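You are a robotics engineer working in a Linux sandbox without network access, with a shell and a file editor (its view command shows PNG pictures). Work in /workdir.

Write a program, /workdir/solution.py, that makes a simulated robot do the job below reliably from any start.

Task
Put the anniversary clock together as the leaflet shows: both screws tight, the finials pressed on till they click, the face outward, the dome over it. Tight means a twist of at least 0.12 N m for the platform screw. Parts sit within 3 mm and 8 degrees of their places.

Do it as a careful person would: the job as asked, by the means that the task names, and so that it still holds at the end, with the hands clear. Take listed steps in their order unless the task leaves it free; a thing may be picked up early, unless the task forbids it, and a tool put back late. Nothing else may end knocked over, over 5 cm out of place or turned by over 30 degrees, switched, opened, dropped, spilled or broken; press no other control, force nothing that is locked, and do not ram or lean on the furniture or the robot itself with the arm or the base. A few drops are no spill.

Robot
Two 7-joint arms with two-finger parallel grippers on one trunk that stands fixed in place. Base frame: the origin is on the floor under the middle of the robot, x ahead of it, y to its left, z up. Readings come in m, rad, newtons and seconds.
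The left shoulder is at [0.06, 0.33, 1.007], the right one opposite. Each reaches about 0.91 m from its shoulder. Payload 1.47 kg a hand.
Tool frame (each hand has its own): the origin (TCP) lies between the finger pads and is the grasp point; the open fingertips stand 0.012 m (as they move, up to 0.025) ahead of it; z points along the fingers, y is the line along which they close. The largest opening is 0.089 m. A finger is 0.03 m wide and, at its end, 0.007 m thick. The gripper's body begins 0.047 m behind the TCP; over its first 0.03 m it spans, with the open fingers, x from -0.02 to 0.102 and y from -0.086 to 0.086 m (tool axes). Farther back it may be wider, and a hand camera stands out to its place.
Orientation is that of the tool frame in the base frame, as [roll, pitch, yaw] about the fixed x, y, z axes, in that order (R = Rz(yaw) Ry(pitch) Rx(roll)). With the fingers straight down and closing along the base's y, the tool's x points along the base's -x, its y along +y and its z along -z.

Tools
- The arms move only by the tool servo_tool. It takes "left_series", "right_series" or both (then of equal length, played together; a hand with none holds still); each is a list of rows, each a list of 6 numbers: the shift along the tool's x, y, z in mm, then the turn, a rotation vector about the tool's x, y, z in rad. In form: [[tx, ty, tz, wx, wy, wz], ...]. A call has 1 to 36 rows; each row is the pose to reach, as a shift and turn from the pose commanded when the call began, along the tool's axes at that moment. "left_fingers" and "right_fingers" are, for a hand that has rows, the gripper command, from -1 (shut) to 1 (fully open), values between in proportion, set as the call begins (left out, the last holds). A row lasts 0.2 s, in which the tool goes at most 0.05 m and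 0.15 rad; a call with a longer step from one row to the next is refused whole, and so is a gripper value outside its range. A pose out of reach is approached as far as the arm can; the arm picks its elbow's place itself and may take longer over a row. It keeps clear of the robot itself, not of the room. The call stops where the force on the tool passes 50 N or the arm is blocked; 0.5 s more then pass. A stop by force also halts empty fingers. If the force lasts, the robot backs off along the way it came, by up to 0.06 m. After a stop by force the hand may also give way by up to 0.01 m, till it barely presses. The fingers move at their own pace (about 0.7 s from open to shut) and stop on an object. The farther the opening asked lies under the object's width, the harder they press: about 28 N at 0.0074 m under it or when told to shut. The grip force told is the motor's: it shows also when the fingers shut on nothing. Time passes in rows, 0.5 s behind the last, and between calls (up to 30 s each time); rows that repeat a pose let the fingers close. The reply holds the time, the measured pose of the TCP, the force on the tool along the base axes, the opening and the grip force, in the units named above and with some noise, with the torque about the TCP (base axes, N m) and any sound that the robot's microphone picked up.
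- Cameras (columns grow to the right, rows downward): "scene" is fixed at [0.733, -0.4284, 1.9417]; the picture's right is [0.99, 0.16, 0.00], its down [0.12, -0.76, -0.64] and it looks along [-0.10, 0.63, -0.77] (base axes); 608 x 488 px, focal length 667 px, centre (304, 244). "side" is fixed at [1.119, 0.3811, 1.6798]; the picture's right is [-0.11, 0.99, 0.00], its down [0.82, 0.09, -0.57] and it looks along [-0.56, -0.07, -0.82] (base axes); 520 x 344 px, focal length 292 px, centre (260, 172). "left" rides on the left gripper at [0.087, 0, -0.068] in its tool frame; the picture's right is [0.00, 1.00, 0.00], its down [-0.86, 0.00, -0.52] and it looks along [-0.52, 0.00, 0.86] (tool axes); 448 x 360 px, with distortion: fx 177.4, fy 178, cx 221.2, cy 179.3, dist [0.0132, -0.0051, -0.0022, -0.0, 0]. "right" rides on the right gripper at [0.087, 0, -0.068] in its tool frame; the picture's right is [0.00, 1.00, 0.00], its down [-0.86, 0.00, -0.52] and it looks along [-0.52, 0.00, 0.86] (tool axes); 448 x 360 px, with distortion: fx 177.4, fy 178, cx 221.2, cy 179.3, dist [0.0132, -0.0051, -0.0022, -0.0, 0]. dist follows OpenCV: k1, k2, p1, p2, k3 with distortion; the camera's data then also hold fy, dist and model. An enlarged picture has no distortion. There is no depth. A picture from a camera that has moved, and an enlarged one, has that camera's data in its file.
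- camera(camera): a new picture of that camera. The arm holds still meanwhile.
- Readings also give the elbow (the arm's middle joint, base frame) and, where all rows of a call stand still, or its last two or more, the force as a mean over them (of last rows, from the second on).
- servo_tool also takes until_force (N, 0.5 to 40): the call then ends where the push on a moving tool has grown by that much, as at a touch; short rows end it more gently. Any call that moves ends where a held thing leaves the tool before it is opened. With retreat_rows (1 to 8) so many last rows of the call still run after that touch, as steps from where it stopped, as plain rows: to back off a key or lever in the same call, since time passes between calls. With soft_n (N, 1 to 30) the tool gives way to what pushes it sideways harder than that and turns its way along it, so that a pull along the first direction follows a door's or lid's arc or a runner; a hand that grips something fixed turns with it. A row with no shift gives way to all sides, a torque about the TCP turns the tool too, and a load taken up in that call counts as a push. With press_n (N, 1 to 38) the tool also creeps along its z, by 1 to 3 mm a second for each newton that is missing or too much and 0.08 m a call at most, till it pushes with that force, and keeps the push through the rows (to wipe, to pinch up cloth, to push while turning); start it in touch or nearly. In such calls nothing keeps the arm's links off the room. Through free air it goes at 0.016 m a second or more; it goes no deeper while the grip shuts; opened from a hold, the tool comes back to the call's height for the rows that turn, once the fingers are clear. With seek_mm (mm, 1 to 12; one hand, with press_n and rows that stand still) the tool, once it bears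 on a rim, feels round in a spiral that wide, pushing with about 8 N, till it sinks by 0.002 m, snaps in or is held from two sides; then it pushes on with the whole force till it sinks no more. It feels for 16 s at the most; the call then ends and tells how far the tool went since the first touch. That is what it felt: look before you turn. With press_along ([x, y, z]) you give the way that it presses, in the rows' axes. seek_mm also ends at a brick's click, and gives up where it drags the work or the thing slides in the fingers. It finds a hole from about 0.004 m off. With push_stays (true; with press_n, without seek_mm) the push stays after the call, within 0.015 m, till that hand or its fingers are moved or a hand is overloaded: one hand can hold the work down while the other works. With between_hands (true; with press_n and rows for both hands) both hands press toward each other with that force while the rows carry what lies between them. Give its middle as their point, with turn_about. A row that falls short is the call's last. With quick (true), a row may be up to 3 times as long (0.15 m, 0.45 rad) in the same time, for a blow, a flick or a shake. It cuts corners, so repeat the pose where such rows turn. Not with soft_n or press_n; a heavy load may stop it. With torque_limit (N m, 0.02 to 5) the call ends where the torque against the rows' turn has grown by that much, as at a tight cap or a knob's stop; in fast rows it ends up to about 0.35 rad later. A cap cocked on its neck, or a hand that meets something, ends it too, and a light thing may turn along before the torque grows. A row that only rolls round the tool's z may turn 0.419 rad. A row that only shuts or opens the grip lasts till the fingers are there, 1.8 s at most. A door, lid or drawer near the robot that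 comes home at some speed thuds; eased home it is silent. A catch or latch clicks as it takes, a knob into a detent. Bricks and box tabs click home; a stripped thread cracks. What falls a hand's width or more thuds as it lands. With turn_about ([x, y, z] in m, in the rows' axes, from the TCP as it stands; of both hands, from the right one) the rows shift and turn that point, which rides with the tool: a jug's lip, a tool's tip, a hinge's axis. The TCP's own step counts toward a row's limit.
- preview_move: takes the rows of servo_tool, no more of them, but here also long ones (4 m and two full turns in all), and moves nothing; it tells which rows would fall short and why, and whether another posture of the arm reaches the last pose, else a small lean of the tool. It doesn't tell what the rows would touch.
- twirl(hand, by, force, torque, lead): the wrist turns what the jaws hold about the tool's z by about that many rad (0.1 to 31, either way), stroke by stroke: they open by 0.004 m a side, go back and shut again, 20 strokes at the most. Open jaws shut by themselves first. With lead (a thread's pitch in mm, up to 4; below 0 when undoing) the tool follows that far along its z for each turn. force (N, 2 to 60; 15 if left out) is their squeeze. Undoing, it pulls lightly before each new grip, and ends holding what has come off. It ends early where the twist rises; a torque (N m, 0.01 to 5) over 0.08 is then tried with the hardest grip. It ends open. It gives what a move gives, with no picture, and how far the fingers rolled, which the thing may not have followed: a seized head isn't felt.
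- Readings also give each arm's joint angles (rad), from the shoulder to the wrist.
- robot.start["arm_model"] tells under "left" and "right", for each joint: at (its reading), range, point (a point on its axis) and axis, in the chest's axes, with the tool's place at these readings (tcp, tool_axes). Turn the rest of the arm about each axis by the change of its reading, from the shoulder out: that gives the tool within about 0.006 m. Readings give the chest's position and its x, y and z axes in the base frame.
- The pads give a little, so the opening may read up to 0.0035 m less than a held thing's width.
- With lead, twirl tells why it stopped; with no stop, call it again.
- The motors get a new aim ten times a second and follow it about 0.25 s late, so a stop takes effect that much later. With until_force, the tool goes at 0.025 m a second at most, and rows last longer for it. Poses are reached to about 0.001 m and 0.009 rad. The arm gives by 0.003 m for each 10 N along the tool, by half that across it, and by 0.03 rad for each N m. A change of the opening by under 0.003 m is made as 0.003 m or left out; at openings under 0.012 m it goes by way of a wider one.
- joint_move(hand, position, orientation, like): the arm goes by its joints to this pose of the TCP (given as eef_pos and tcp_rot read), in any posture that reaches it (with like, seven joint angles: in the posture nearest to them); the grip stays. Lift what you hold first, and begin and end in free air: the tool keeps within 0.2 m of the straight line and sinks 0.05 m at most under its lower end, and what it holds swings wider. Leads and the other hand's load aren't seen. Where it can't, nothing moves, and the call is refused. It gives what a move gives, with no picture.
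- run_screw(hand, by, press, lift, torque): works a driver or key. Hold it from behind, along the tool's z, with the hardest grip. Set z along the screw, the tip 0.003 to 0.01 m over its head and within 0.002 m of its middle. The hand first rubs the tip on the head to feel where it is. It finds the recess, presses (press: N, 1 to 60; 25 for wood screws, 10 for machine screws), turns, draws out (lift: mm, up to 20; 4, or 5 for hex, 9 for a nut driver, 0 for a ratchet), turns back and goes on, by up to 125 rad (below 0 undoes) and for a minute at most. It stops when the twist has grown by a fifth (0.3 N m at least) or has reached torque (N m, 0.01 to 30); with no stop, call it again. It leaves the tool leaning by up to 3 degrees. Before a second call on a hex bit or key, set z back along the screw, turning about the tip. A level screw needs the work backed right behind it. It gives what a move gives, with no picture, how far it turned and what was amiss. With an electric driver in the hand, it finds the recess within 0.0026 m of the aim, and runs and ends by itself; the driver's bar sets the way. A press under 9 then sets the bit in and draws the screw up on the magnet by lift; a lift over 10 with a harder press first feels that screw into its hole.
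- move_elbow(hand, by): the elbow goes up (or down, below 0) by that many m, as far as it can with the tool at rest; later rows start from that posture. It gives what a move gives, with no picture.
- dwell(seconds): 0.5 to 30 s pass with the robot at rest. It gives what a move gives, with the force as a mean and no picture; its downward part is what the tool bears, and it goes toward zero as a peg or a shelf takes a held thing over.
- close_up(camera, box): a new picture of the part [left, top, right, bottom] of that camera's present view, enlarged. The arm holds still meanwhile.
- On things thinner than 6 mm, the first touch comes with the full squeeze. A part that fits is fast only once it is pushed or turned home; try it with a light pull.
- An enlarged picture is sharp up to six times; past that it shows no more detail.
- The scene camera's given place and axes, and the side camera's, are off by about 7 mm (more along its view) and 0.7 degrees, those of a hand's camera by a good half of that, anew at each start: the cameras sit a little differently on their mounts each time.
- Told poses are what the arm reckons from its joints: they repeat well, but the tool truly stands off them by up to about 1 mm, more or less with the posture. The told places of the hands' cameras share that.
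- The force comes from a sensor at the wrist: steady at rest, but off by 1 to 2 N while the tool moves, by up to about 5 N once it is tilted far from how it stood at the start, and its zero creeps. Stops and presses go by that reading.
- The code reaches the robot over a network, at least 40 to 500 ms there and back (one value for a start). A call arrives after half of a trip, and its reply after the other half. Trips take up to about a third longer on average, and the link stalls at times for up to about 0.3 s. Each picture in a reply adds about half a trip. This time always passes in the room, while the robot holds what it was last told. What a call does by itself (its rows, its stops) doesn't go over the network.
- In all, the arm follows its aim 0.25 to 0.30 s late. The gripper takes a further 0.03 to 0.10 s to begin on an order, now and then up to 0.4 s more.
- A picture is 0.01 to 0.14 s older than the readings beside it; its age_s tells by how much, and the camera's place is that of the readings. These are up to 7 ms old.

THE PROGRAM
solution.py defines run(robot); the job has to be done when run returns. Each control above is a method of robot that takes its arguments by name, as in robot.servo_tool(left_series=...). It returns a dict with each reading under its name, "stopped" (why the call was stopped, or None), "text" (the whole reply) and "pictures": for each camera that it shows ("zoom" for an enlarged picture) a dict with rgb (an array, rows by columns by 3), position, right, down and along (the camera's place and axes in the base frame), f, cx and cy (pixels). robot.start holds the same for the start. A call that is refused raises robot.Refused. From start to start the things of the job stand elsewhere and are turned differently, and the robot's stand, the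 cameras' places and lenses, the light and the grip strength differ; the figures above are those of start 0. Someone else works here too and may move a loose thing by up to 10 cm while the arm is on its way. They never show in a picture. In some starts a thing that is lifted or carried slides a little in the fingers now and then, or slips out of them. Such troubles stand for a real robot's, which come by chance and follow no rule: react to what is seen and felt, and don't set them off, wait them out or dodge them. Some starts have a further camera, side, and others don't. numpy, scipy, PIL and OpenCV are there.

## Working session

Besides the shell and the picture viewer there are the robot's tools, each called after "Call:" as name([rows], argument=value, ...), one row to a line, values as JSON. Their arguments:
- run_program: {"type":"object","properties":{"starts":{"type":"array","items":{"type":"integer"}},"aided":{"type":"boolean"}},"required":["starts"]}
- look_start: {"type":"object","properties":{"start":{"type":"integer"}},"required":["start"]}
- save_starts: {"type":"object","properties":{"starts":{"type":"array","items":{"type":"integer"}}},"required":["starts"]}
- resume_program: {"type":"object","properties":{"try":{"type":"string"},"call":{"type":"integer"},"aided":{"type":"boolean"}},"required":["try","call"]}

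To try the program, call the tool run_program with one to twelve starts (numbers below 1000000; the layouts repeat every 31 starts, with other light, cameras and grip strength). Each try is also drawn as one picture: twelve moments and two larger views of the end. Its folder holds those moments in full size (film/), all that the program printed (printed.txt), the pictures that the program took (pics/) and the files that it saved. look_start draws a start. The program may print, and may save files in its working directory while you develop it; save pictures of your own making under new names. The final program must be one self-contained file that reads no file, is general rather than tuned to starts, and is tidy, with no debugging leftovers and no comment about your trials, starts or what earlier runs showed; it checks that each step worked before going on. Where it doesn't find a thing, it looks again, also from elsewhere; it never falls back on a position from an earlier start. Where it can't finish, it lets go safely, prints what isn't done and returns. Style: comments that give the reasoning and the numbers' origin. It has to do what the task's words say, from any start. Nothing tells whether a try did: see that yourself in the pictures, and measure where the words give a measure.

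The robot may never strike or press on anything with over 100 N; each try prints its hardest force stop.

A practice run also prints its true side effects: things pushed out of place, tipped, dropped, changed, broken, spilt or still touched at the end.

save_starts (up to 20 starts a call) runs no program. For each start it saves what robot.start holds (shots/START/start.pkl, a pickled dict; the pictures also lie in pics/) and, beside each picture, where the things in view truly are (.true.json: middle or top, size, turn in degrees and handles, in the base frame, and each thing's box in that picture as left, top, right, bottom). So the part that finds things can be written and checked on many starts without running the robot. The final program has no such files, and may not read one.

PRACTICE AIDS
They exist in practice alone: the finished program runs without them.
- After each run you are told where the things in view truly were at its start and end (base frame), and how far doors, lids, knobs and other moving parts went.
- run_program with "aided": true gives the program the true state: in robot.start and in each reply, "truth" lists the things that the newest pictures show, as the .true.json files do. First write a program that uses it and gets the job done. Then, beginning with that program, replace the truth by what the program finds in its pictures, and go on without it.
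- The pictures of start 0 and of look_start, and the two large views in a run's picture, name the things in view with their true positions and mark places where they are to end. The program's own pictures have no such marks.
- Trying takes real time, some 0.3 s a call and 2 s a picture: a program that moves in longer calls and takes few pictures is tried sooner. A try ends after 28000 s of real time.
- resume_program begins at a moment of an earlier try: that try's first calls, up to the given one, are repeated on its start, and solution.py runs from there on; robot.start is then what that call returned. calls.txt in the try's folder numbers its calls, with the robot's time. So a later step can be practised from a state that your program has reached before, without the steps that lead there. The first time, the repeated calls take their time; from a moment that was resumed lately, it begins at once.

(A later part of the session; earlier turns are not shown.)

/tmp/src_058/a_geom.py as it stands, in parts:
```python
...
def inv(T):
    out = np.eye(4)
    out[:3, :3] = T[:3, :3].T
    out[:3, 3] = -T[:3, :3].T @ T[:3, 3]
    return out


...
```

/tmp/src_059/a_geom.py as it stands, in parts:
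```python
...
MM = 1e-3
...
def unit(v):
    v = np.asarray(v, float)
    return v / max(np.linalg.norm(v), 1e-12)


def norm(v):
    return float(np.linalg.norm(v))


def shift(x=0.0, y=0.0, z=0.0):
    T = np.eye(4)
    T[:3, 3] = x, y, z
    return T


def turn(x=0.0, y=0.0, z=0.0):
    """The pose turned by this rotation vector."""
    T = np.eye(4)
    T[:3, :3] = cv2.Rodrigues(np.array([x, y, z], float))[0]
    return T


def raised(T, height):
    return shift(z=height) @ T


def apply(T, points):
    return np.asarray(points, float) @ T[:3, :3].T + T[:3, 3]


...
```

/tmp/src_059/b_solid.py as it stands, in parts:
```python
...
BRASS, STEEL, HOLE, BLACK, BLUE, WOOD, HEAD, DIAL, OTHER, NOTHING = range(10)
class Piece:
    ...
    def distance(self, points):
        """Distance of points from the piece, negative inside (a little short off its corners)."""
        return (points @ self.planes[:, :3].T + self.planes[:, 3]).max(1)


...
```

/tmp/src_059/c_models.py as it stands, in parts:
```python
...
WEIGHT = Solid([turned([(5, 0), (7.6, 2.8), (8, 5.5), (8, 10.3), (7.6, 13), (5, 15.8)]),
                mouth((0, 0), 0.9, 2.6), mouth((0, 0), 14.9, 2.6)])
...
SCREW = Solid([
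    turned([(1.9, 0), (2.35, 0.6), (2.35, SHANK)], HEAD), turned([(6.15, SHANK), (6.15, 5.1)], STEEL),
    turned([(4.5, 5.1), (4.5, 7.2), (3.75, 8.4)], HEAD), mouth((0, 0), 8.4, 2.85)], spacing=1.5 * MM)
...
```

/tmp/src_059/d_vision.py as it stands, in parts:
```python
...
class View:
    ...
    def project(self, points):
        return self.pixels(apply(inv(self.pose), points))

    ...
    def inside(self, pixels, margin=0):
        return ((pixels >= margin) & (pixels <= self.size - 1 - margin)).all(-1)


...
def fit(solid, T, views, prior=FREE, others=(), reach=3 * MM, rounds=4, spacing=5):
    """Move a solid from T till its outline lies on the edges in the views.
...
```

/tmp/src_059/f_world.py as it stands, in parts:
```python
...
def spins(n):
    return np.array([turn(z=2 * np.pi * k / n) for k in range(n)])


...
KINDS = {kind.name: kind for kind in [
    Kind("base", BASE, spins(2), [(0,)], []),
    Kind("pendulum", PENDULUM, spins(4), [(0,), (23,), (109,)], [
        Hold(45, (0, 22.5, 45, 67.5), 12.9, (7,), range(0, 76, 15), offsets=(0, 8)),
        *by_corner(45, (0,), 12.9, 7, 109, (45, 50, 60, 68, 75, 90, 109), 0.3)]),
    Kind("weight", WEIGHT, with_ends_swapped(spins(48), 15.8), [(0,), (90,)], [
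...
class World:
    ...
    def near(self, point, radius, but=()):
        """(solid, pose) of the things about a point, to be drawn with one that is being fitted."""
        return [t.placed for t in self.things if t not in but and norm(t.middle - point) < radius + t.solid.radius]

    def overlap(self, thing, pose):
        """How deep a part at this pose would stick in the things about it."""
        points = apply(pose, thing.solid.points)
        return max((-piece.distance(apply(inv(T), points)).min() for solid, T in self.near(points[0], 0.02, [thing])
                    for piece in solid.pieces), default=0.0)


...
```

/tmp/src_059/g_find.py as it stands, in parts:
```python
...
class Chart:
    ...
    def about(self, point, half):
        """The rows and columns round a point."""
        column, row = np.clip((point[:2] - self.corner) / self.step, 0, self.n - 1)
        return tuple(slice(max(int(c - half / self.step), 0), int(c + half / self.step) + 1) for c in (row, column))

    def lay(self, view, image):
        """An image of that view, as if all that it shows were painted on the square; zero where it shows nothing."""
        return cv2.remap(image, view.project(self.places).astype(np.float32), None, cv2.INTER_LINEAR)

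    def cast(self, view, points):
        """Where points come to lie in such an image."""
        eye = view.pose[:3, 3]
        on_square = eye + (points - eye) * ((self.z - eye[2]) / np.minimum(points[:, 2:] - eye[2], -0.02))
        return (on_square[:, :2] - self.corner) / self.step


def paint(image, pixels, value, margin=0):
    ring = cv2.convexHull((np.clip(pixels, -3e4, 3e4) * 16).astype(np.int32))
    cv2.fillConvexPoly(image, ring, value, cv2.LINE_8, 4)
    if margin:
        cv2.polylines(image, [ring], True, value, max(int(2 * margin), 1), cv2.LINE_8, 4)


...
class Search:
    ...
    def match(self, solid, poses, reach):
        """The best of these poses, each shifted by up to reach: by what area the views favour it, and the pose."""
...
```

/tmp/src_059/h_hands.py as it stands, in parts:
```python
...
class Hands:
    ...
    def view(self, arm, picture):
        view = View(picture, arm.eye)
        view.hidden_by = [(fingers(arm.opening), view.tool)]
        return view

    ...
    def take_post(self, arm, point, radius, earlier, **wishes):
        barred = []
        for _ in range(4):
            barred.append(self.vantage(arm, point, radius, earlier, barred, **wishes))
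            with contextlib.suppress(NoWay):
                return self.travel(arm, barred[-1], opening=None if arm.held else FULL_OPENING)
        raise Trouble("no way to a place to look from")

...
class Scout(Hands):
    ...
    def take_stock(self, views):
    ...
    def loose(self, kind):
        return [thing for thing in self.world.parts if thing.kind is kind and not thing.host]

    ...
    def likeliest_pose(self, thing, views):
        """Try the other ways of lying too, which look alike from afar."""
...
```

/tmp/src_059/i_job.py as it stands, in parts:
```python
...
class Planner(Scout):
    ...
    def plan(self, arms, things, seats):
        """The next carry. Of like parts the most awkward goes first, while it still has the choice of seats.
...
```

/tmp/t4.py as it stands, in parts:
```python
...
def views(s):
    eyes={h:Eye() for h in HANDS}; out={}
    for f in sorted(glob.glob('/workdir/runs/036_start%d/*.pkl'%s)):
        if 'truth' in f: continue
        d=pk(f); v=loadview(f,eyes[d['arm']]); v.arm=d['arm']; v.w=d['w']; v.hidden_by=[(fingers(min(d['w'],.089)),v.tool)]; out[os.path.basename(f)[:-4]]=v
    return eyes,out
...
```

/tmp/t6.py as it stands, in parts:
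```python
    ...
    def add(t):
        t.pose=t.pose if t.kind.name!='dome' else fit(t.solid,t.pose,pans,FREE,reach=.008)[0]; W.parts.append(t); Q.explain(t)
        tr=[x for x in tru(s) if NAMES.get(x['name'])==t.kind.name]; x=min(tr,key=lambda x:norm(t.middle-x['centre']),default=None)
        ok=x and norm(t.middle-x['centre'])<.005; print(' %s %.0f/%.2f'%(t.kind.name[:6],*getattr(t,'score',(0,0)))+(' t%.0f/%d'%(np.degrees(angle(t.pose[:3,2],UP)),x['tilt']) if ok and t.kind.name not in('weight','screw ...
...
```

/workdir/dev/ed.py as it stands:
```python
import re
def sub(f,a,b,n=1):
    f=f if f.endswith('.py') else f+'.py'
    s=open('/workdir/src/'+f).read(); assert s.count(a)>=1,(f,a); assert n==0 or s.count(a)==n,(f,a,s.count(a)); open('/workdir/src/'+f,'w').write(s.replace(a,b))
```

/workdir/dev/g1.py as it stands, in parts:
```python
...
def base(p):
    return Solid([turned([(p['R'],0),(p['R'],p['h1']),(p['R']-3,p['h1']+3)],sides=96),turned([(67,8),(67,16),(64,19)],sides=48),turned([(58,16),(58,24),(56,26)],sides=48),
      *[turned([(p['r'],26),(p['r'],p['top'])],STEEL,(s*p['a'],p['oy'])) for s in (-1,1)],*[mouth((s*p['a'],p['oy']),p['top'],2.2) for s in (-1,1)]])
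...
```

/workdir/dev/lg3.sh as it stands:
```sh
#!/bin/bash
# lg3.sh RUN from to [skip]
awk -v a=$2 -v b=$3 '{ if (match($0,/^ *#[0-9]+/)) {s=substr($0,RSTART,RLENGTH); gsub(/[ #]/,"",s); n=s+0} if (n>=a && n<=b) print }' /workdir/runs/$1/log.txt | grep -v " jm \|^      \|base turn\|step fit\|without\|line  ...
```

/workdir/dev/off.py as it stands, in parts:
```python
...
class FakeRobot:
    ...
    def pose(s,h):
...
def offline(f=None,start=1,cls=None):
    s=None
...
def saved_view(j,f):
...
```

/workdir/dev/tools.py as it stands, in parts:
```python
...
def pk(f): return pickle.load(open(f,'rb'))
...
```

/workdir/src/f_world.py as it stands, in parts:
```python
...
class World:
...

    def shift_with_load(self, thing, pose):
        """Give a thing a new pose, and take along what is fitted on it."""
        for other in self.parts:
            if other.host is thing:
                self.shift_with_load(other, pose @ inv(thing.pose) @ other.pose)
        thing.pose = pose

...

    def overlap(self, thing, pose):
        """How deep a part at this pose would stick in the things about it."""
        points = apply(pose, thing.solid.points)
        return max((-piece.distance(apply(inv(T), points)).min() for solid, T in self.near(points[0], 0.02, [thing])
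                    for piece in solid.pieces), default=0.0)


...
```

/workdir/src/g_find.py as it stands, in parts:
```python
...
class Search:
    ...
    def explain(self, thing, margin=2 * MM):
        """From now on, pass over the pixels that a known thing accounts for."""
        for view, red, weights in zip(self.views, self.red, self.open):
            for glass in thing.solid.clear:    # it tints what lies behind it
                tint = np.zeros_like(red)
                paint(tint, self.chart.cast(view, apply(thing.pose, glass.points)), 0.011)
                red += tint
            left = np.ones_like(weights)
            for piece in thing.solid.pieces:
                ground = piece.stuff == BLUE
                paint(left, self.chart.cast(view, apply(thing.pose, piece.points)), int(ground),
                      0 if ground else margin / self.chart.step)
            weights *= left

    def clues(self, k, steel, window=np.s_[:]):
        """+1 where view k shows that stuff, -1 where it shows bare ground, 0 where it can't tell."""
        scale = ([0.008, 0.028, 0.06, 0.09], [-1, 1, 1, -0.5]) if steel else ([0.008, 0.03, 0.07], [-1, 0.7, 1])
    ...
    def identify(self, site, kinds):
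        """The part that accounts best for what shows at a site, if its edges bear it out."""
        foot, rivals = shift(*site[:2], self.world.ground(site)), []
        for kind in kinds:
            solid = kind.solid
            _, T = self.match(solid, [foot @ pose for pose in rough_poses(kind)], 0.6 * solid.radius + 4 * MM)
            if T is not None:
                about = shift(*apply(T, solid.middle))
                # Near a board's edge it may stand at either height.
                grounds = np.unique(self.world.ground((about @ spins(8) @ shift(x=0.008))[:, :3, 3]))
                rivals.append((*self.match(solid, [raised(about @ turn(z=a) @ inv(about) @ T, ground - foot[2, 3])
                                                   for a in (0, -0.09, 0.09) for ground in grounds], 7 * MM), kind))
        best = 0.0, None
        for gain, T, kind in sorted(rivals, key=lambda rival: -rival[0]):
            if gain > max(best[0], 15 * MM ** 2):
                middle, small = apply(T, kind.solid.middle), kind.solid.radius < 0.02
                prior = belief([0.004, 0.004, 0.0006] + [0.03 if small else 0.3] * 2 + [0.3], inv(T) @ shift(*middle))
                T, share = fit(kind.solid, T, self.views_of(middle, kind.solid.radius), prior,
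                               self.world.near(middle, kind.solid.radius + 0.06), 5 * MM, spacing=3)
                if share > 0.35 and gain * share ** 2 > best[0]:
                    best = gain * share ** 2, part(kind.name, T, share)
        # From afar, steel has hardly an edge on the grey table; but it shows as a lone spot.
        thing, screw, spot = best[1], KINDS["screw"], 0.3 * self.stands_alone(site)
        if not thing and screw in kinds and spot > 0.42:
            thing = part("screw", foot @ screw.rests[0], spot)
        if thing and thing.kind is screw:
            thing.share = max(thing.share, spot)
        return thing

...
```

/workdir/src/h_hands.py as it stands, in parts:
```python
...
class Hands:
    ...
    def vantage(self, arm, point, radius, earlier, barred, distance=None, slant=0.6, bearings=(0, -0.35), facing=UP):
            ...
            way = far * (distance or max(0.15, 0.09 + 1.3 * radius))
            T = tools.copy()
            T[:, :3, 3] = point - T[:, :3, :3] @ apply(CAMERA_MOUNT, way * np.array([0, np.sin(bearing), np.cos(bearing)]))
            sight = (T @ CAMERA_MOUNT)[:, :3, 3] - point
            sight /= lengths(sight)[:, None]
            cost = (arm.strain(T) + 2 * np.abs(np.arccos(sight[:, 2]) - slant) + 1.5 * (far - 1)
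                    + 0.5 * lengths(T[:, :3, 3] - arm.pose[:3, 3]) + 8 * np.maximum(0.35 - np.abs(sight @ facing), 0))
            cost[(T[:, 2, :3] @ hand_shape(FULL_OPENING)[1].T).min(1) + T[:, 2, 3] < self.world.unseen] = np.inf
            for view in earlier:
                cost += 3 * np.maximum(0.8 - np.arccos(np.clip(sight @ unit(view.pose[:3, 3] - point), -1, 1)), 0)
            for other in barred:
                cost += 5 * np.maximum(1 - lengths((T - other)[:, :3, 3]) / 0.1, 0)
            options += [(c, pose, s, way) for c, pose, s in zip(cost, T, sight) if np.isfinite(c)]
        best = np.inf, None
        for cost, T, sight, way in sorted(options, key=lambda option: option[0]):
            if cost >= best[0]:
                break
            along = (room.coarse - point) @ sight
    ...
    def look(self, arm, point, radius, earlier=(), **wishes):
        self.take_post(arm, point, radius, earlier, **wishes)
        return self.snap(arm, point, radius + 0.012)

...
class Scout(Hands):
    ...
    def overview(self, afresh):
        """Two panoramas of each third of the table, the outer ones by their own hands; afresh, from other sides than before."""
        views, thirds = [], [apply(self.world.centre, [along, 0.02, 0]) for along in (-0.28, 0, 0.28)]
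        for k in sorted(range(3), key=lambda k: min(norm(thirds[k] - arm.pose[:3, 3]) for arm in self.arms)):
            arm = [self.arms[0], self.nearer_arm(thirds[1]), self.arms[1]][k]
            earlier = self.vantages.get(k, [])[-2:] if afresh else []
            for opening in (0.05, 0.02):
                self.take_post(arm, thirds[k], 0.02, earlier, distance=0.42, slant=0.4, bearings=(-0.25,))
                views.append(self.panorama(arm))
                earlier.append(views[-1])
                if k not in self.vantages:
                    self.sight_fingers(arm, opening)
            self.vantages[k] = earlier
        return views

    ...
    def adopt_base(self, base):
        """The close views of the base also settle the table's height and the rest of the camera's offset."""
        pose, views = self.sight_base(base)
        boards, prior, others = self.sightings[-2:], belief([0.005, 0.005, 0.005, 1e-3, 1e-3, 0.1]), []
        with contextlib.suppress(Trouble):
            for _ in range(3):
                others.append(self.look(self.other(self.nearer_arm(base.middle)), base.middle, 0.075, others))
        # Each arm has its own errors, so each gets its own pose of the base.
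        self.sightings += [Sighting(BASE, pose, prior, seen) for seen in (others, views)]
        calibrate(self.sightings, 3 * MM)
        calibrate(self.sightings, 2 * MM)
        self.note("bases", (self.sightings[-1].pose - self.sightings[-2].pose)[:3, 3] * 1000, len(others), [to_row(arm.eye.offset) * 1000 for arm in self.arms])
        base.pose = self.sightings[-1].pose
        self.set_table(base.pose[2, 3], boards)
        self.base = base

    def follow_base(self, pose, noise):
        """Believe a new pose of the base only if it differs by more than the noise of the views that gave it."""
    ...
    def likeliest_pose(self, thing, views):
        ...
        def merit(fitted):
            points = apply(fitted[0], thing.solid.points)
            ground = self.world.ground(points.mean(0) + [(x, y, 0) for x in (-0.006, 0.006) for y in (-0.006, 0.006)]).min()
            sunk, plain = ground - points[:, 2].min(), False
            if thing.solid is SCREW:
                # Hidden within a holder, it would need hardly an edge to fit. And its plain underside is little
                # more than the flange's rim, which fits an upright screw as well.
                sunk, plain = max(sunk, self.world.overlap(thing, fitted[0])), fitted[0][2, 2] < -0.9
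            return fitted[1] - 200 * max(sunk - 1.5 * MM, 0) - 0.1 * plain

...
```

```bash
cd /workdir; tail -5 runs/059_start36/printed.txt; tail -3 runs/059_start36/calls.txt | cut -c1-200; tail -3 runs/059_start11/calls.txt | cut -c1-200; dmesg 2>/dev/null | tail -8; free -m; W=150 dev/lg3.sh 059_start36 60 900 "host\|mark\|lowered\|in hand\|last look\|grip \|confirm" | tail -40
```

```text
While trying to fit the weight (4 to go): the weight slipped out of the left hand.
While trying to fit the weight (1 to go): the part is nowhere to be seen.
While trying to fit the weight (1 to go): the part is nowhere to be seen.
838 700.1 s close_up
839 700.3 s close_up
840 700.4 s close_up
940 1104.5 s close_up
941 1104.8 s close_up
942 1105.2 s close_up
               total        used        free      shared  buff/cache   available
Mem:            3984         381        3595          13         264        3603
Swap:              0           0           0
#101 survey table 0.7404 
#132 bases [ 0.81 -0.43 0.79] 3 [array([-0.75, 3.15, 3.73, -4.13, -3.95, -3.77]), array([-0.84, -1.07, -8.6 , -3.14, -2.92, 4.77])]
#132 plan pendulum left 0.0113 left 0.4232 direct [ -11.65 0. 61.41 1620.22 2424.83 213.31]
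#143 examine pendulum [793.6 229.7 771.6] tilt 0.0 0.8307
#164 plan weight right 0.6753 left 0.9871 direct [ 11.5 0. 28.89 -0. -3141.59 -0. ]
#174 examine weight [627.5 522.2 756.6] tilt 0.0 0.8142
#174 plan weight right 0.6753 left 0.9056 direct [ 11.5 0. 28.89 -0. -3141.59 -0. ]
TROUBLE the weight slipped out of the left hand 'bring', 'insert', 'travel', 'cross_over', 'swing_to', 'use']
#268 survey table 0.7397 
#344 survey table 0.7397 
#367 on seat weight [638.9 58.4 787.7] tilt 12.2 0.1791 [ -1.79 0.02 5.11 210.87 13.54 0.07]
#377 on seat weight [646.7 100.4 783.6] tilt 3.1 0.2513 [-1.04 0.65 0.87 13.52 50.9 -0. ]
#387 on seat weight [621.3 81.5 787.2] tilt 10.5 0.191 [ -1.7 -0.11 4.63 -147.13 108.84 0.06]
#397 on seat weight [662.1 75.2 789.7] tilt 10.4 0.201 [ 1.63 -3.29 7.11 -182.37 -13.87 0.04]
#397 plan weight right 0.6753 left 0.9194 direct [ -11.5 0. 27.39 -0. -3141.59 -0. ]
#405 examine weight [579.5 369.7 755.8] tilt 0.0 0.8465
#405 plan weight right 0.6753 left 0.8629 direct [ -11.5 0. 27.39 -0. -3141.59 -0. ]
#438 on seat weight [639.1 55.3 785.8] tilt 3.3 0.195 [ -0.53 -0.08 2.89 -58.16 -1.65 0.01]
#448 on seat weight [620.4 81.2 788.8] tilt 9.4 0.203 [ -1.67 -0.42 6.08 -75.13 145.05 -0.1 ]
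#460 on seat weight [663.1 74.6 787.7] tilt 5.4 0.1709 [ 0.3 -0.53 4.84 86.69 31.89 0.01]
#460 plan weight right 0.6761 left 0.9692 direct [ 11.5 0. 28.89 -0. -3141.59 -0. ]
#469 examine weight [558.8 522. 756.4] tilt 0.0 0.8818
#469 plan weight right 0.6761 left 0.89 direct [ 11.5 0. 28.89 -0. -3141.59 -0. ]
#502 on seat weight [620. 79.1 791.1] tilt 12.0 0.2319 [ 1.21 2.87 8.36 202.14 -45.31 -0.13]
#511 on seat weight [661.8 74.8 789.5] tilt 8.3 0.1626 [ 1.52 -3.4 6.56 -146.76 -1.84 0.07]
#511 plan weight right 0.7539 left 0.9576 direct [ 11.5 0. 27.39 -0. -3141.59 -0. ]
#518 examine weight [553.9 239.9 748.3] tilt 2.1 0.8916
#518 plan weight right 0.7539 left 1.0059 direct [ 11.5 0. 27.39 -0. -3141.59 -0. ]
#554 on seat weight [662.9 74.5 787.3] tilt 4.2 0.1231 [ 0.65 -1.24 4.17 65.13 -28.58 -0. ]
TROUBLE the part is nowhere to be seen 'bring', 'take']
#645 survey table 0.7397 
#725 survey table 0.7397 
#749 on seat weight [661.7 74.6 787.8] tilt 4.1 0.19 [ 1.05 -2.08 4.71 58.92 38.09 0. ]
TROUBLE the part is nowhere to be seen 'bring', 'take']
```

```bash
cd /workdir; W=150 dev/lg3.sh 059_start11 440 1000 "host\|mark\|lowered\|in hand\|last look\|grip \|confirm" | tail -40; grep -A12 "survey table" runs/059_start11/log.txt | tail -14; ls runs/059_start11 | grep "examine_platform.*jpg" | tr '\n' ' '
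```

```text
#459 plan pillar left 0.1656 left 0.1904 direct [ 0. 0. 72.78 -0. -3141.59 -0. ]
#470 examine pillar [665.1 413.6 780.9] tilt 0.0 0.6413
#501 plan platform left 0.0867 left 2.5627 direct [ -12.05 0. 25.29 0. 2617.99 0. ]
#511 pins 0.7586
#511 examine platform [808.9 416.8 757.2] tilt 11.6 -0.2778
#515 pins 0.6667
#515 examine platform [809.2 416.6 757.3] tilt 11.9 -0.4895
TROUBLE the platform is not where it was 'bring', 'take', 'examine']
#586 survey table 0.7397 
#611 plan platform left 0.0863 left 2.6703 direct [ -12.05 0. 25.29 0. 2617.99 0. ]
#620 pins 0.7857
#620 examine platform [808.8 417.1 757.2] tilt 11.6 -0.3378
#624 pins 0.7111
#624 examine platform [809.4 416.5 757.2] tilt 12.1 -0.535
TROUBLE the platform is not where it was 'bring', 'take', 'examine']
#713 survey table 0.7397 
#738 plan platform left 0.086 left 2.3077 direct [ -12.05 0. 25.29 0. 2617.99 0. ]
#747 pins 0.75
#747 examine platform [808.8 417.1 757.3] tilt 11.5 -0.2999
#751 pins 0.7111
#751 examine platform [809.1 416.8 757.4] tilt 11.8 -0.436
TROUBLE the platform is not where it was 'bring', 'take', 'examine']
#825 survey table 0.7397 
#850 plan platform left 0.0859 left 2.6852 direct [ -12.05 0. 25.29 0. 2617.99 0. ]
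#859 pins 0.7931
#859 examine platform [808.9 417. 757.4] tilt 11.7 -0.3351
#863 pins 0.6739
#863 examine platform [809.3 416.5 757.4] tilt 12.1 -0.4821
TROUBLE the platform is not where it was 'bring', 'take', 'examine']
--
#825 t=985 survey table 0.7397 
      base [606.  70. 788.] t0 
      dome [ 731. -159.  845.] t0 
      movement [ 659. -287.  770.] t1 
      platform [810. 417. 757.] t12 
      screwdriver [ 594. -147.  761.] t83 
      finial [ 606. -288.  754.] t90 
      finial [ 760. -284.  754.] t90 
      screw [ 546. -270.  744.] t180 
      screw [749. -74. 752.] t0 
      face [770. 308. 777.] t2
   #826 jm right dt 13.2 dq 1.40 dp 0.31 miss 0.09 0.6 [-0.1 -0.2 -0.   1.5 -0.   1.8  0. ]  
   #828 jm left dt 2.2 dq 1.05 dp 0.50 miss 0.04 0.3 [-0.   0.4  0.3  1.9  0.6  0.7 -0.5]  
n0511_examine_platform0.jpg n0511_examine_platform1.jpg n0515_examine_platform0.jpg n0515_examine_platform1.jpg n0515_examine_platform2.jpg n0620_examine_platform0.jpg n0620_examine_platform1.jpg n0624_examine_platform0.jpg n0624_examine_platform1.jpg n0624_examine_platform2.jpg n0747_examine_platform0.jpg n0747_examine_platform1.jpg n0751_examine_platform0.jpg n0751_examine_platform1.jpg n0751_examine_platform2.jpg n0859_examine_platform0.jpg n0859_examine_platform1.jpg n0863_examine_platform0.jpg n0863_examine_platform1.jpg n0863_examine_platform2.jpg 
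```

```bash
cd /workdir; sed -n 1,58p src/d_vision.py; cat > /tmp/a7.py <<'E'
exec(open('/workdir/dev/off.py').read())
fs=sorted(glob.glob('/workdir/runs/059_start36/n0344_pan*.pkl'))
j=offline(pk(fs[0]),5); p=np.array([.683,.309,.764]); out=[]
print(apply(inv(j.world.boards[0].pose),p)*1000)
for f in fs:
    v=saved_view(j,f); uv=v.project(p[None])[0]
    if v.inside(uv[None],50)[0]:
        x,y=uv.astype(int); c=v.rgb[y-50:y+50,x-50:x+50,::-1]; t=v.tones[y-50:y+50,x-50:x+50]
        row=[c]+[cv2.applyColorMap(np.uint8(np.clip((t[...,k]-lo)/(hi-lo),0,1)*255),cv2.COLORMAP_TURBO) for k,lo,hi in((0,-.2,.6),(2,-.05,.25))]
        out.append(cv2.resize(np.vstack(row),None,fx=2.4,fy=2.4))
cv2.imwrite('/tmp/a.png',np.hstack(out[:6]))
E
OMP_NUM_THREADS=1 python /tmp/a7.py
```

```text
# ---------------------------------------------------------------- pictures and fitting solids to them

class View:
    """An undistorted picture. told is the camera's pose as the robot gives it; eye.offset corrects it."""

    def __init__(self, picture, eye, hidden_by=()):
        self.eye, self.hidden_by = eye, list(hidden_by)
        self.f, self.centre = picture["f"], np.array([picture["cx"], picture["cy"]])
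        self.told = frame(picture["position"], picture["along"], np.asarray(picture["right"], float))
        self.tool, self.rgb = self.told @ inv(CAMERA_MOUNT), picture["rgb"]
        self.size = np.array(self.rgb.shape[1::-1])
        self.smooth = cv2.GaussianBlur(self.rgb.astype(np.float32), (0, 0), 0.8)
        r, g, b = cv2.split(self.smooth)
        # Ratios, so that shade leaves the two hues alone; the constants keep near-black quiet.
        self.tones = cv2.merge([(g - b) / (g + b + 16), np.log(g + 16) / 4, (r - g) / (r + g + 16)])

    @property
    def pose(self):
        return self.told @ self.eye.offset

    def pixels(self, points):
        """Pixels of points that are given in the camera's frame."""
        return self.centre + self.f * points[..., :2] / np.maximum(points[..., 2:], 1e-3)

    def project(self, points):
        return self.pixels(apply(inv(self.pose), points))

    def rays(self, pixels):
        d = np.c_[(np.atleast_2d(pixels) - self.centre) / self.f, np.ones(len(np.atleast_2d(pixels)))]
        return d / np.linalg.norm(d, axis=1, keepdims=True) @ self.pose[:3, :3].T

    def on_plane(self, pixels, z):
        rays, origin = self.rays(pixels), self.pose[:3, 3]
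        return origin + rays * ((z - origin[2]) / np.minimum(rays[:, 2:], -1e-6))

    def inside(self, pixels, margin=0):
        return ((pixels >= margin) & (pixels <= self.size - 1 - margin)).all(-1)


class Eye:
    """How a camera truly sits on its mount, and how red the bare table looks to it."""

    def __init__(self):
        self.offset, self.table_red = np.eye(4), 0.0


def first_hits(view, pixels, placed):
    """For each pixel the nearest of the (solid, pose) pairs' pieces: its running number, stuff and distance."""
    rays, origin = view.rays(pixels), view.pose[:3, 3]
    depth, stuff = [np.full(len(rays), 1e3)], [NOTHING]
    for solid, T in placed:
        local_origin, local_rays = apply(inv(T), origin), rays @ T[:3, :3]
        # A countersunk mouth lies a little inside its piece, and still shows.
        depth += [p.entry(local_origin, local_rays) - 2 * MM * (p.stuff == HOLE) for p in solid.pieces]
        stuff += [p.stuff for p in solid.pieces]
    nearest = np.argmin(depth, axis=0)
    return nearest - 1, np.array(stuff)[nearest], np.min(depth, axis=0)

[94.05  9.91 16.44]
```

View /tmp/a.png

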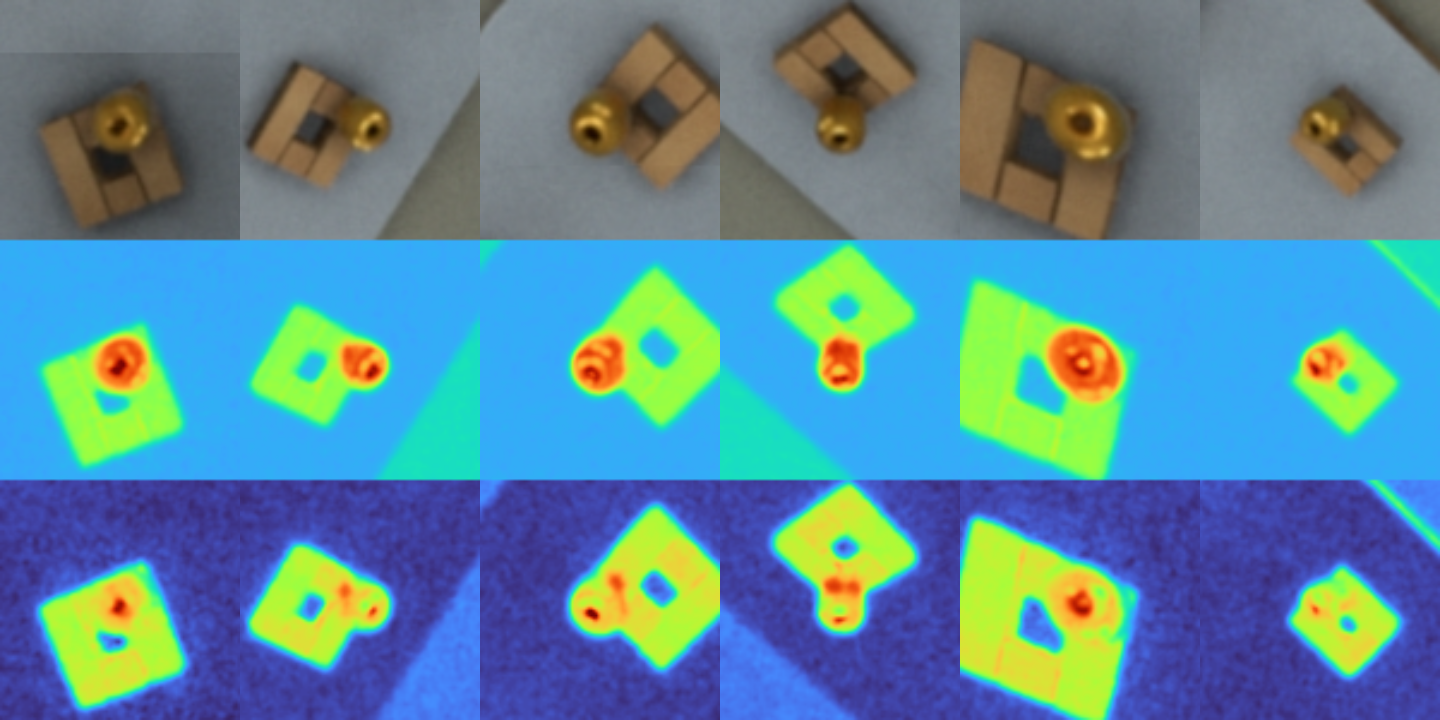

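```bash
cd /workdir; sed -n 1,83p src/c_models.py; cat > /tmp/a8.py <<'E'
exec(open('/workdir/dev/off.py').read())
out=[]
for r,st in (('059_start36',5),('059_start8',8),('059_start43',12),('059_start9',9),('058_start1',1),('058_start6',6)):
    fs=sorted(glob.glob('/workdir/runs/%s/n*_pan[0-5].pkl'%r))[-6:]
    j=offline(pk(fs[0]),st); p=j.base.middle-[0,0,.025]
    v=min((saved_view(j,f) for f in fs),key=lambda v:norm(v.project(p)-[672,360]))
    x,y=v.project(p).astype(int); c=v.rgb[y-110:y+110,x-110:x+110,::-1]; t=v.tones[y-110:y+110,x-110:x+110]
    med=np.median(v.tones[...,0]); print(r,'%.2f'%med)
    out.append(np.vstack([c,cv2.applyColorMap(np.uint8(np.clip((t[...,0]-med+.2)/.8,0,1)*255),cv2.COLORMAP_TURBO),np.uint8(255*(t[...,:1]-med>.3)).repeat(3,2)]))
cv2.imwrite('/tmp/a.png',np.hstack(out))
E
OMP_NUM_THREADS=1 python /tmp/a8.py
```

```text
# ---------------------------------------------------------------- the kit, measured in the hand cameras' pictures
# Millimetres. A part's origin is the middle of its underside, and its z is up in the finished clock.

SIDES = (-1, 1)
ROD, ROD_TOP, PLINTH, LEDGE = 42.0, 95.4, 25.5, 16.3
ARM_PIN, ARM_TOP = 15.9, 9.7
PILLAR_HEIGHT, PLATFORM_THICK, CASE_TOP, SHANK = 65.8, 4.2, 36.0, 4.4
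BOARD_THICK = 8 * MM

DISC = Solid([turned([(70.8, 0), (70.8, 6), (66.8, 10)], sides=96), turned([(66.8, 8), (66.8, LEDGE)], sides=64),
              turned([(58.7, LEDGE), (58.7, 23), (56.2, PLINTH)], sides=64), block(15, 15, (PLINTH, 32.5))])
RODS = Solid([piece for s in SIDES for piece in (
    turned([(4, PLINTH), (4, ROD_TOP)], STEEL, (s * ROD, 0)), mouth((s * ROD, 0), ROD_TOP, 2.65))])
BASE = Solid(DISC.pieces + RODS.pieces, spacing=3 * MM)

ROD_END = Solid([turned([(4, SHANK - 0.2), (4, SHANK - 0.1)], STEEL), mouth((0, 0), SHANK - 0.1, 2.65)])

PENDULUM = Solid([
    block(4.9, 4.9, (0, 7.3)), *[block(27.2, 2.75, (7.3, ARM_TOP), yaw=s * np.pi / 4) for s in SIDES],
    turned([(2.95, ARM_TOP), (2.95, 34)]), turned([(2.95, 34), (6.45, 37), (6.45, 52.8), (1.5, 58)]),
    turned([(1.5, 58), (1.5, 62.5)]),
    *[pin((x * ARM_PIN, y * ARM_PIN), ARM_TOP, 23, 1.9) for x in SIDES for y in SIDES]])

WEIGHT = Solid([turned([(5, 0), (7.6, 2.8), (8, 5.5), (8, 10.3), (7.6, 13), (5, 15.8)]),
                mouth((0, 0), 0.9, 2.6), mouth((0, 0), 14.9, 2.6)])

PILLAR = Solid([
    turned([(6.9, 6), (6.9, PILLAR_HEIGHT - 6)]), turned([(7.9, 0), (7.9, 4), (6.4, 6.5)]),
    turned([(7.9, PILLAR_HEIGHT), (7.9, PILLAR_HEIGHT - 4), (6.4, PILLAR_HEIGHT - 6.5)]),
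    mouth((0, 0), 0, 4.6), mouth((0, 0), PILLAR_HEIGHT, 4.6)])

PLATE = Solid([block(52, 14, (0, PLATFORM_THICK)),
               *[turned([(4.6, -0.04), (4.6, PLATFORM_THICK + 0.04)], HEAD, (s * ROD, 0), 16) for s in SIDES]])
PLATE_PINS = Solid([pin((s * 12, 0), PLATFORM_THICK, 12.5) for s in SIDES])
PLATFORM = Solid(PLATE.pieces + PLATE_PINS.pieces)

SCREW = Solid([
    turned([(1.9, 0), (2.35, 0.6), (2.35, SHANK)], HEAD), turned([(6.15, SHANK), (6.15, 5.1)], STEEL),
    turned([(4.5, 5.1), (4.5, 7.2), (3.75, 8.4)], HEAD), mouth((0, 0), 8.4, 2.85)], spacing=1.5 * MM)

# The channel for the face runs along the movement's -y side, between two stops and behind two lips.
MOVEMENT = Solid([
    block(24, 11, (0, CASE_TOP)), block(28.4, (-18, -11), (0, 3)),
    *[block((s * 21, s * 28.4), (-18, -15), (0, 21.3)) for s in SIDES],
    *[block((s * 25.6, s * 28.4), (-15, -11), (0, 21.3)) for s in SIDES],
    *[pin((s * 17, 2), CASE_TOP, 42.5) for s in SIDES]])

FINIAL_PIN = Solid([pin((0, 0), 0, 6.5)])
FINIAL = Solid([turned([(5.85, 0), (5.85, 16.1), (2.5, 19.1)]), turned([(2.5, 19.1), (4.1, 22.5), (0.7, 31)])])

# The dial is on the face's -y side.
FACE = Solid([
    Piece([(s * x, y, z) for s in SIDES for y in (-1.5, 1.5)
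           for x, z in [(23.3, 0), (24.8, 1.5), (24.8, 48.9), (13, 55.4), (0.1, 57.4)]], BRASS),
    Piece([(22 * np.cos(a), y, 27 + 22 * np.sin(a)) for a in np.arange(32) * np.pi / 16 for y in (-1.6, -1.4)], DIAL)])

KNOB = Solid([turned([(9.5, 193.6), (11, 192), (11, 180), (7, 175.3)]), turned([(7, 175.3), (14.5, 171.5), (14.5, 170)])])
DOME = Solid(
    [*KNOB.pieces,
     *[Piece([(r * np.cos(t), r * np.sin(t), z) for t in (a, a + np.pi / 16) for r in (62.5, 63.7) for z in (0, 5.4)],
             BRASS) for a in np.arange(32) * np.pi / 16]],
    [turned([(63.5, 0), (63.5, 130), (57, 147), (42, 161), (22, 169), (8, 171)], OTHER)], 4 * MM)


def handle(profile, stuff):
    """A piece of the screwdriver's handle, whose section is a rounded oblong."""
    a = np.arange(32) * np.pi / 16
    ring = np.c_[np.cos(a), np.sin(a)]
    ring *= [0.92, 1] / (np.abs(ring) ** 2.8).sum(1, keepdims=True) ** (1 / 2.8)
    return Piece([(r * x, r * y, z) for r, z in profile for x, y in ring], stuff)


# Its origin is its point. The shaft mirrors its surroundings and has no edges to trust; the yellow counts as brass.
WING = [(0.95, 0), (2.6, 2.1), (2.9, 4.3), (2.9, 16)]
HANDLE = Solid([
    turned([(3, 17), (3, 44)], OTHER), handle([(12, 44), (14.4, 48.5), (13.2, 55)], BRASS),
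    handle([(13.2, 55), (15.9, 64), (17.3, 86.5)], BLACK), handle([(17.3, 86.5), (13.1, 92), (5, 95)], BRASS)])
SCREWDRIVER = Solid([turned(WING, BLACK), *HANDLE.pieces])
# Between the pads its spin is known, for the wings stand square to the handle's flats.
BLADE = Solid([turned([(0.6, 0), (1.3, 4), (2.85, 14), (2.85, 16)], BLACK), turned([(2.95, 16), (2.95, 17)], STEEL),
               *[Piece(apply(turn(z=spin), [(s * r, t * 0.3, z) for r, z in WING for s in SIDES for t in SIDES]), BLACK)
                 for spin in (0, np.pi / 2)]])

059_start36 0.06
059_start8 0.04
059_start43 0.02
059_start9 0.02
058_start1 0.03
058_start6 0.04
```

View /tmp/a.png

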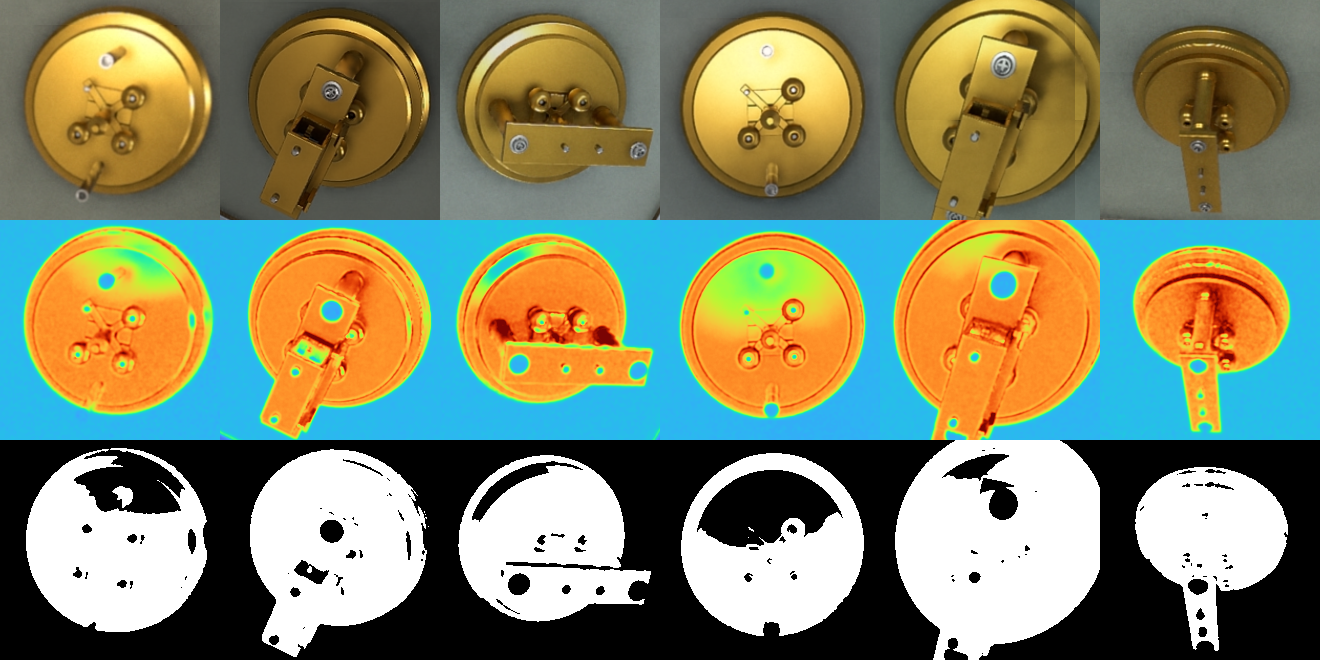

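```bash
cd /workdir; cat > /tmp/e.py <<'E'
exec(open('/workdir/dev/ed.py').read())
# memory
sub('h_hands','''            for view in earlier:
                cost += 3 * np.maximum(0.8 - np.arccos(np.clip(sight @ unit(view.pose[:3, 3] - point), -1, 1)), 0)''','''            for camera in earlier:
                cost += 3 * np.maximum(0.8 - np.arccos(np.clip(sight @ unit(camera[:3, 3] - point), -1, 1)), 0)''')
sub('h_hands','''        self.take_post(arm, point, radius, earlier, **wishes)
        return self.snap''','''        self.take_post(arm, point, radius, [view.pose for view in earlier], **wishes)
        return self.snap''')
sub('h_hands','earlier.append(views[-1])','earlier.append(views[-1].pose)')
sub('h_hands','''        self.base = base

''','''        self.base, self.sightings = base, []

''')
# standing on holders
sub('f_world','''    def shift_with_load(self''','''    def floors(self, point):
        """The heights at which a part about this point may stand: a board's edge may be near, or a holder's flat top."""
        heights = set(self.ground(point + 0.008 * spins(8)[:, :3, 0]))
        for b in self.boards:
            place = apply(inv(b.pose), point)[:2]
            for piece in b.solid.pieces:
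                low, high = piece.points.min(0), piece.points.max(0)
                if piece.stuff == WOOD and (high - low)[:2].min() > 0.015 and ((low[:2] < place) & (place < high[:2])).all():
                    heights.add(b.pose[2, 3] + high[2])
        return heights

    def shift_with_load(self''')
sub('f_world','''    def overlap(self, thing, pose):
        """How deep a part at this pose would stick in the things about it."""
        points = apply(pose, thing.solid.points)
        return max((-piece.distance(apply(inv(T), points)).min() for solid, T in self.near(points[0], 0.02, [thing])
                    for piece in solid.pieces), default=0.0)''','''    def sunk(self, thing, pose):
        """How deep a part at this pose would stick in the ground, or a small one in a holder."""
        points = apply(pose, thing.solid.points)
        depth = (self.ground(points + 0.004 * spins(4)[:, None, :3, 0]).min(0) - points[:, 2]).max()
        for b in self.boards if thing.solid in (SCREW, WEIGHT) else ():
            depth = max(depth, *(-piece.distance(apply(inv(b.pose), points)).min() for piece in b.solid.pieces))
        return depth''')
sub('h_hands','''            points = apply(fitted[0], thing.solid.points)
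            ground = self.world.ground(points.mean(0) + [(x, y, 0) for x in (-0.006, 0.006) for y in (-0.006, 0.006)]).min()
            sunk, plain = ground - points[:, 2].min(), False
            if thing.solid is SCREW:
                # Hidden within a holder, it would need hardly an edge to fit. And its plain underside is little
                # more than the flange's rim, which fits an upright screw as well.
                sunk, plain = max(sunk, self.world.overlap(thing, fitted[0])), fitted[0][2, 2] < -0.9
            return fitted[1] - 200 * max(sunk - 1.5 * MM, 0) - 0.1 * plain''','''            # Hidden within a holder, a part would need hardly an edge to fit. And a screw's plain underside is little
            # more than the flange's rim, which fits an upright screw as well.
            plain = thing.solid is SCREW and fitted[0][2, 2] < -0.9
            steepness = 200 if thing.solid.radius < 0.015 else 100
            return fitted[1] - steepness * max(self.world.sunk(thing, fitted[0]) - 1.5 * MM, 0) - 0.1 * plain''')
sub('g_find','''                # Near a board's edge it may stand at either height.
                grounds = np.unique(self.world.ground((about @ spins(8) @ shift(x=0.008))[:, :3, 3]))
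                rivals.append((*self.match(solid, [raised(about @ turn(z=a) @ inv(about) @ T, ground - foot[2, 3])
                                                   for a in (0, -0.09, 0.09) for ground in grounds], 7 * MM), kind))''','''                floors = self.world.floors(about[:3, 3]) | self.world.floors(site)
                rivals.append((*self.match(solid, [raised(about @ turn(z=a) @ inv(about) @ T, floor - foot[2, 3])
                                                   for a in (0, -0.09, 0.09) for floor in floors], 7 * MM), kind))''')
sub('g_find','''            left = np.ones_like(weights)
            for piece in thing.solid.pieces:
                ground = piece.stuff == BLUE
                paint(left, self.chart.cast(view, apply(thing.pose, piece.points)), int(ground),
                      0 if ground else margin / self.chart.step)
            weights *= left''','''            left = np.ones_like(weights)
            for piece in thing.solid.pieces:
                paint(left, self.chart.cast(view, apply(thing.pose, piece.points)), {BLUE: 1, WOOD: 2}.get(piece.stuff, 0),
                      0 if piece.stuff == BLUE else margin / self.chart.step)
            # A part may have dropped onto a holder. Brass is 0.4 yellower than the ground, and wood only 0.17.
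            if (left == 2).any():
                yellow = view.tones[..., 0]
                left[left == 2] = self.chart.lay(view, yellow)[left == 2] > np.median(yellow[::8, ::8]) + 0.3
            weights *= left''')
E
python /tmp/e.py; grep -n "overlap" src/*.py dev/t8.py dev/t13.py; cat > /tmp/a9.py <<'E'
exec(open('/workdir/dev/off.py').read())
import time
VERBOSE=0
for r,st,n in (('059_start36',5,'n0268'),('059_start36',5,'n0645'),('059_start11',11,'n0586'),('059_start8',8,'n0101'),('059_start9',9,'n0101'),('059_start34',3,'n0101')):
    fs=sorted(glob.glob('/workdir/runs/%s/%s_pan*.pkl'%(r,n))) or sorted(glob.glob('/workdir/runs/%s/n*_pan[0-5].pkl'%r))[:6]
    d=pk(fs[0]); 
    j=offline(d,st); views=[saved_view(j,f) for f in fs]; before=[(p.kind.name,p.middle) for p in j.world.parts]
    t0=time.time(); j.take_stock(views)
    print(r,n,len(before),len(j.world.parts),'%.0fs'%(time.time()-t0),[(p.kind.name,(p.middle*1000).round(0),round(p.share,2)) for p in j.world.parts if all(a!=p.kind.name or norm(m-p.middle)>.004 for a,m in before)])
for r,st,n,k in (('059_start11',11,'n0511','platform'),('059_start11',11,'n0515','platform'),('058_start3',3,'n1188','screw')):
    f='/workdir/runs/%s/%s_examine_%s0.pkl'%(r,n,k); d=pk(f); j=offline(d,st); views=[saved_view(j,g) for g in sorted(glob.glob(f[:-5]+'*.pkl'))]
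    s=min(j.loose(KINDS[k]),key=lambda t:norm(t.pose-d['T0'])); T,sh=j.likeliest_pose(s,views); print(k,apply(T,s.solid.middle)*1000,sh,j.world.sunk(s,T)*1000)
    s.pose=T; print(j.plan(j.arms,[s],[q for q in j.seats if q.kind.name==k and not q.thing]).cost)
E
OMP_NUM_THREADS=1 python /tmp/a9.py
```

```text
059_start36 n0268 16 16 12s []
059_start36 n0645 16 17 11s [('weight', array([682., 308., 763.]), 0.6)]
059_start11 n0586 17 17 10s []
059_start8 n0101 17 17 19s []
059_start9 n0101 17 17 16s []
059_start34 n0101 17 17 18s []
platform [808.89 416.85 757.21] 0.8662613981762918 -0.779781362692411
2.1019101084723246
platform [809.39 416.3  757.18] 0.7707006369426752 0.05699815936499597
2.5651398230364055
screw [ 586.36 -314.15  752.44] 0.7578125 0.3151834653397356
13.388219760358396
```

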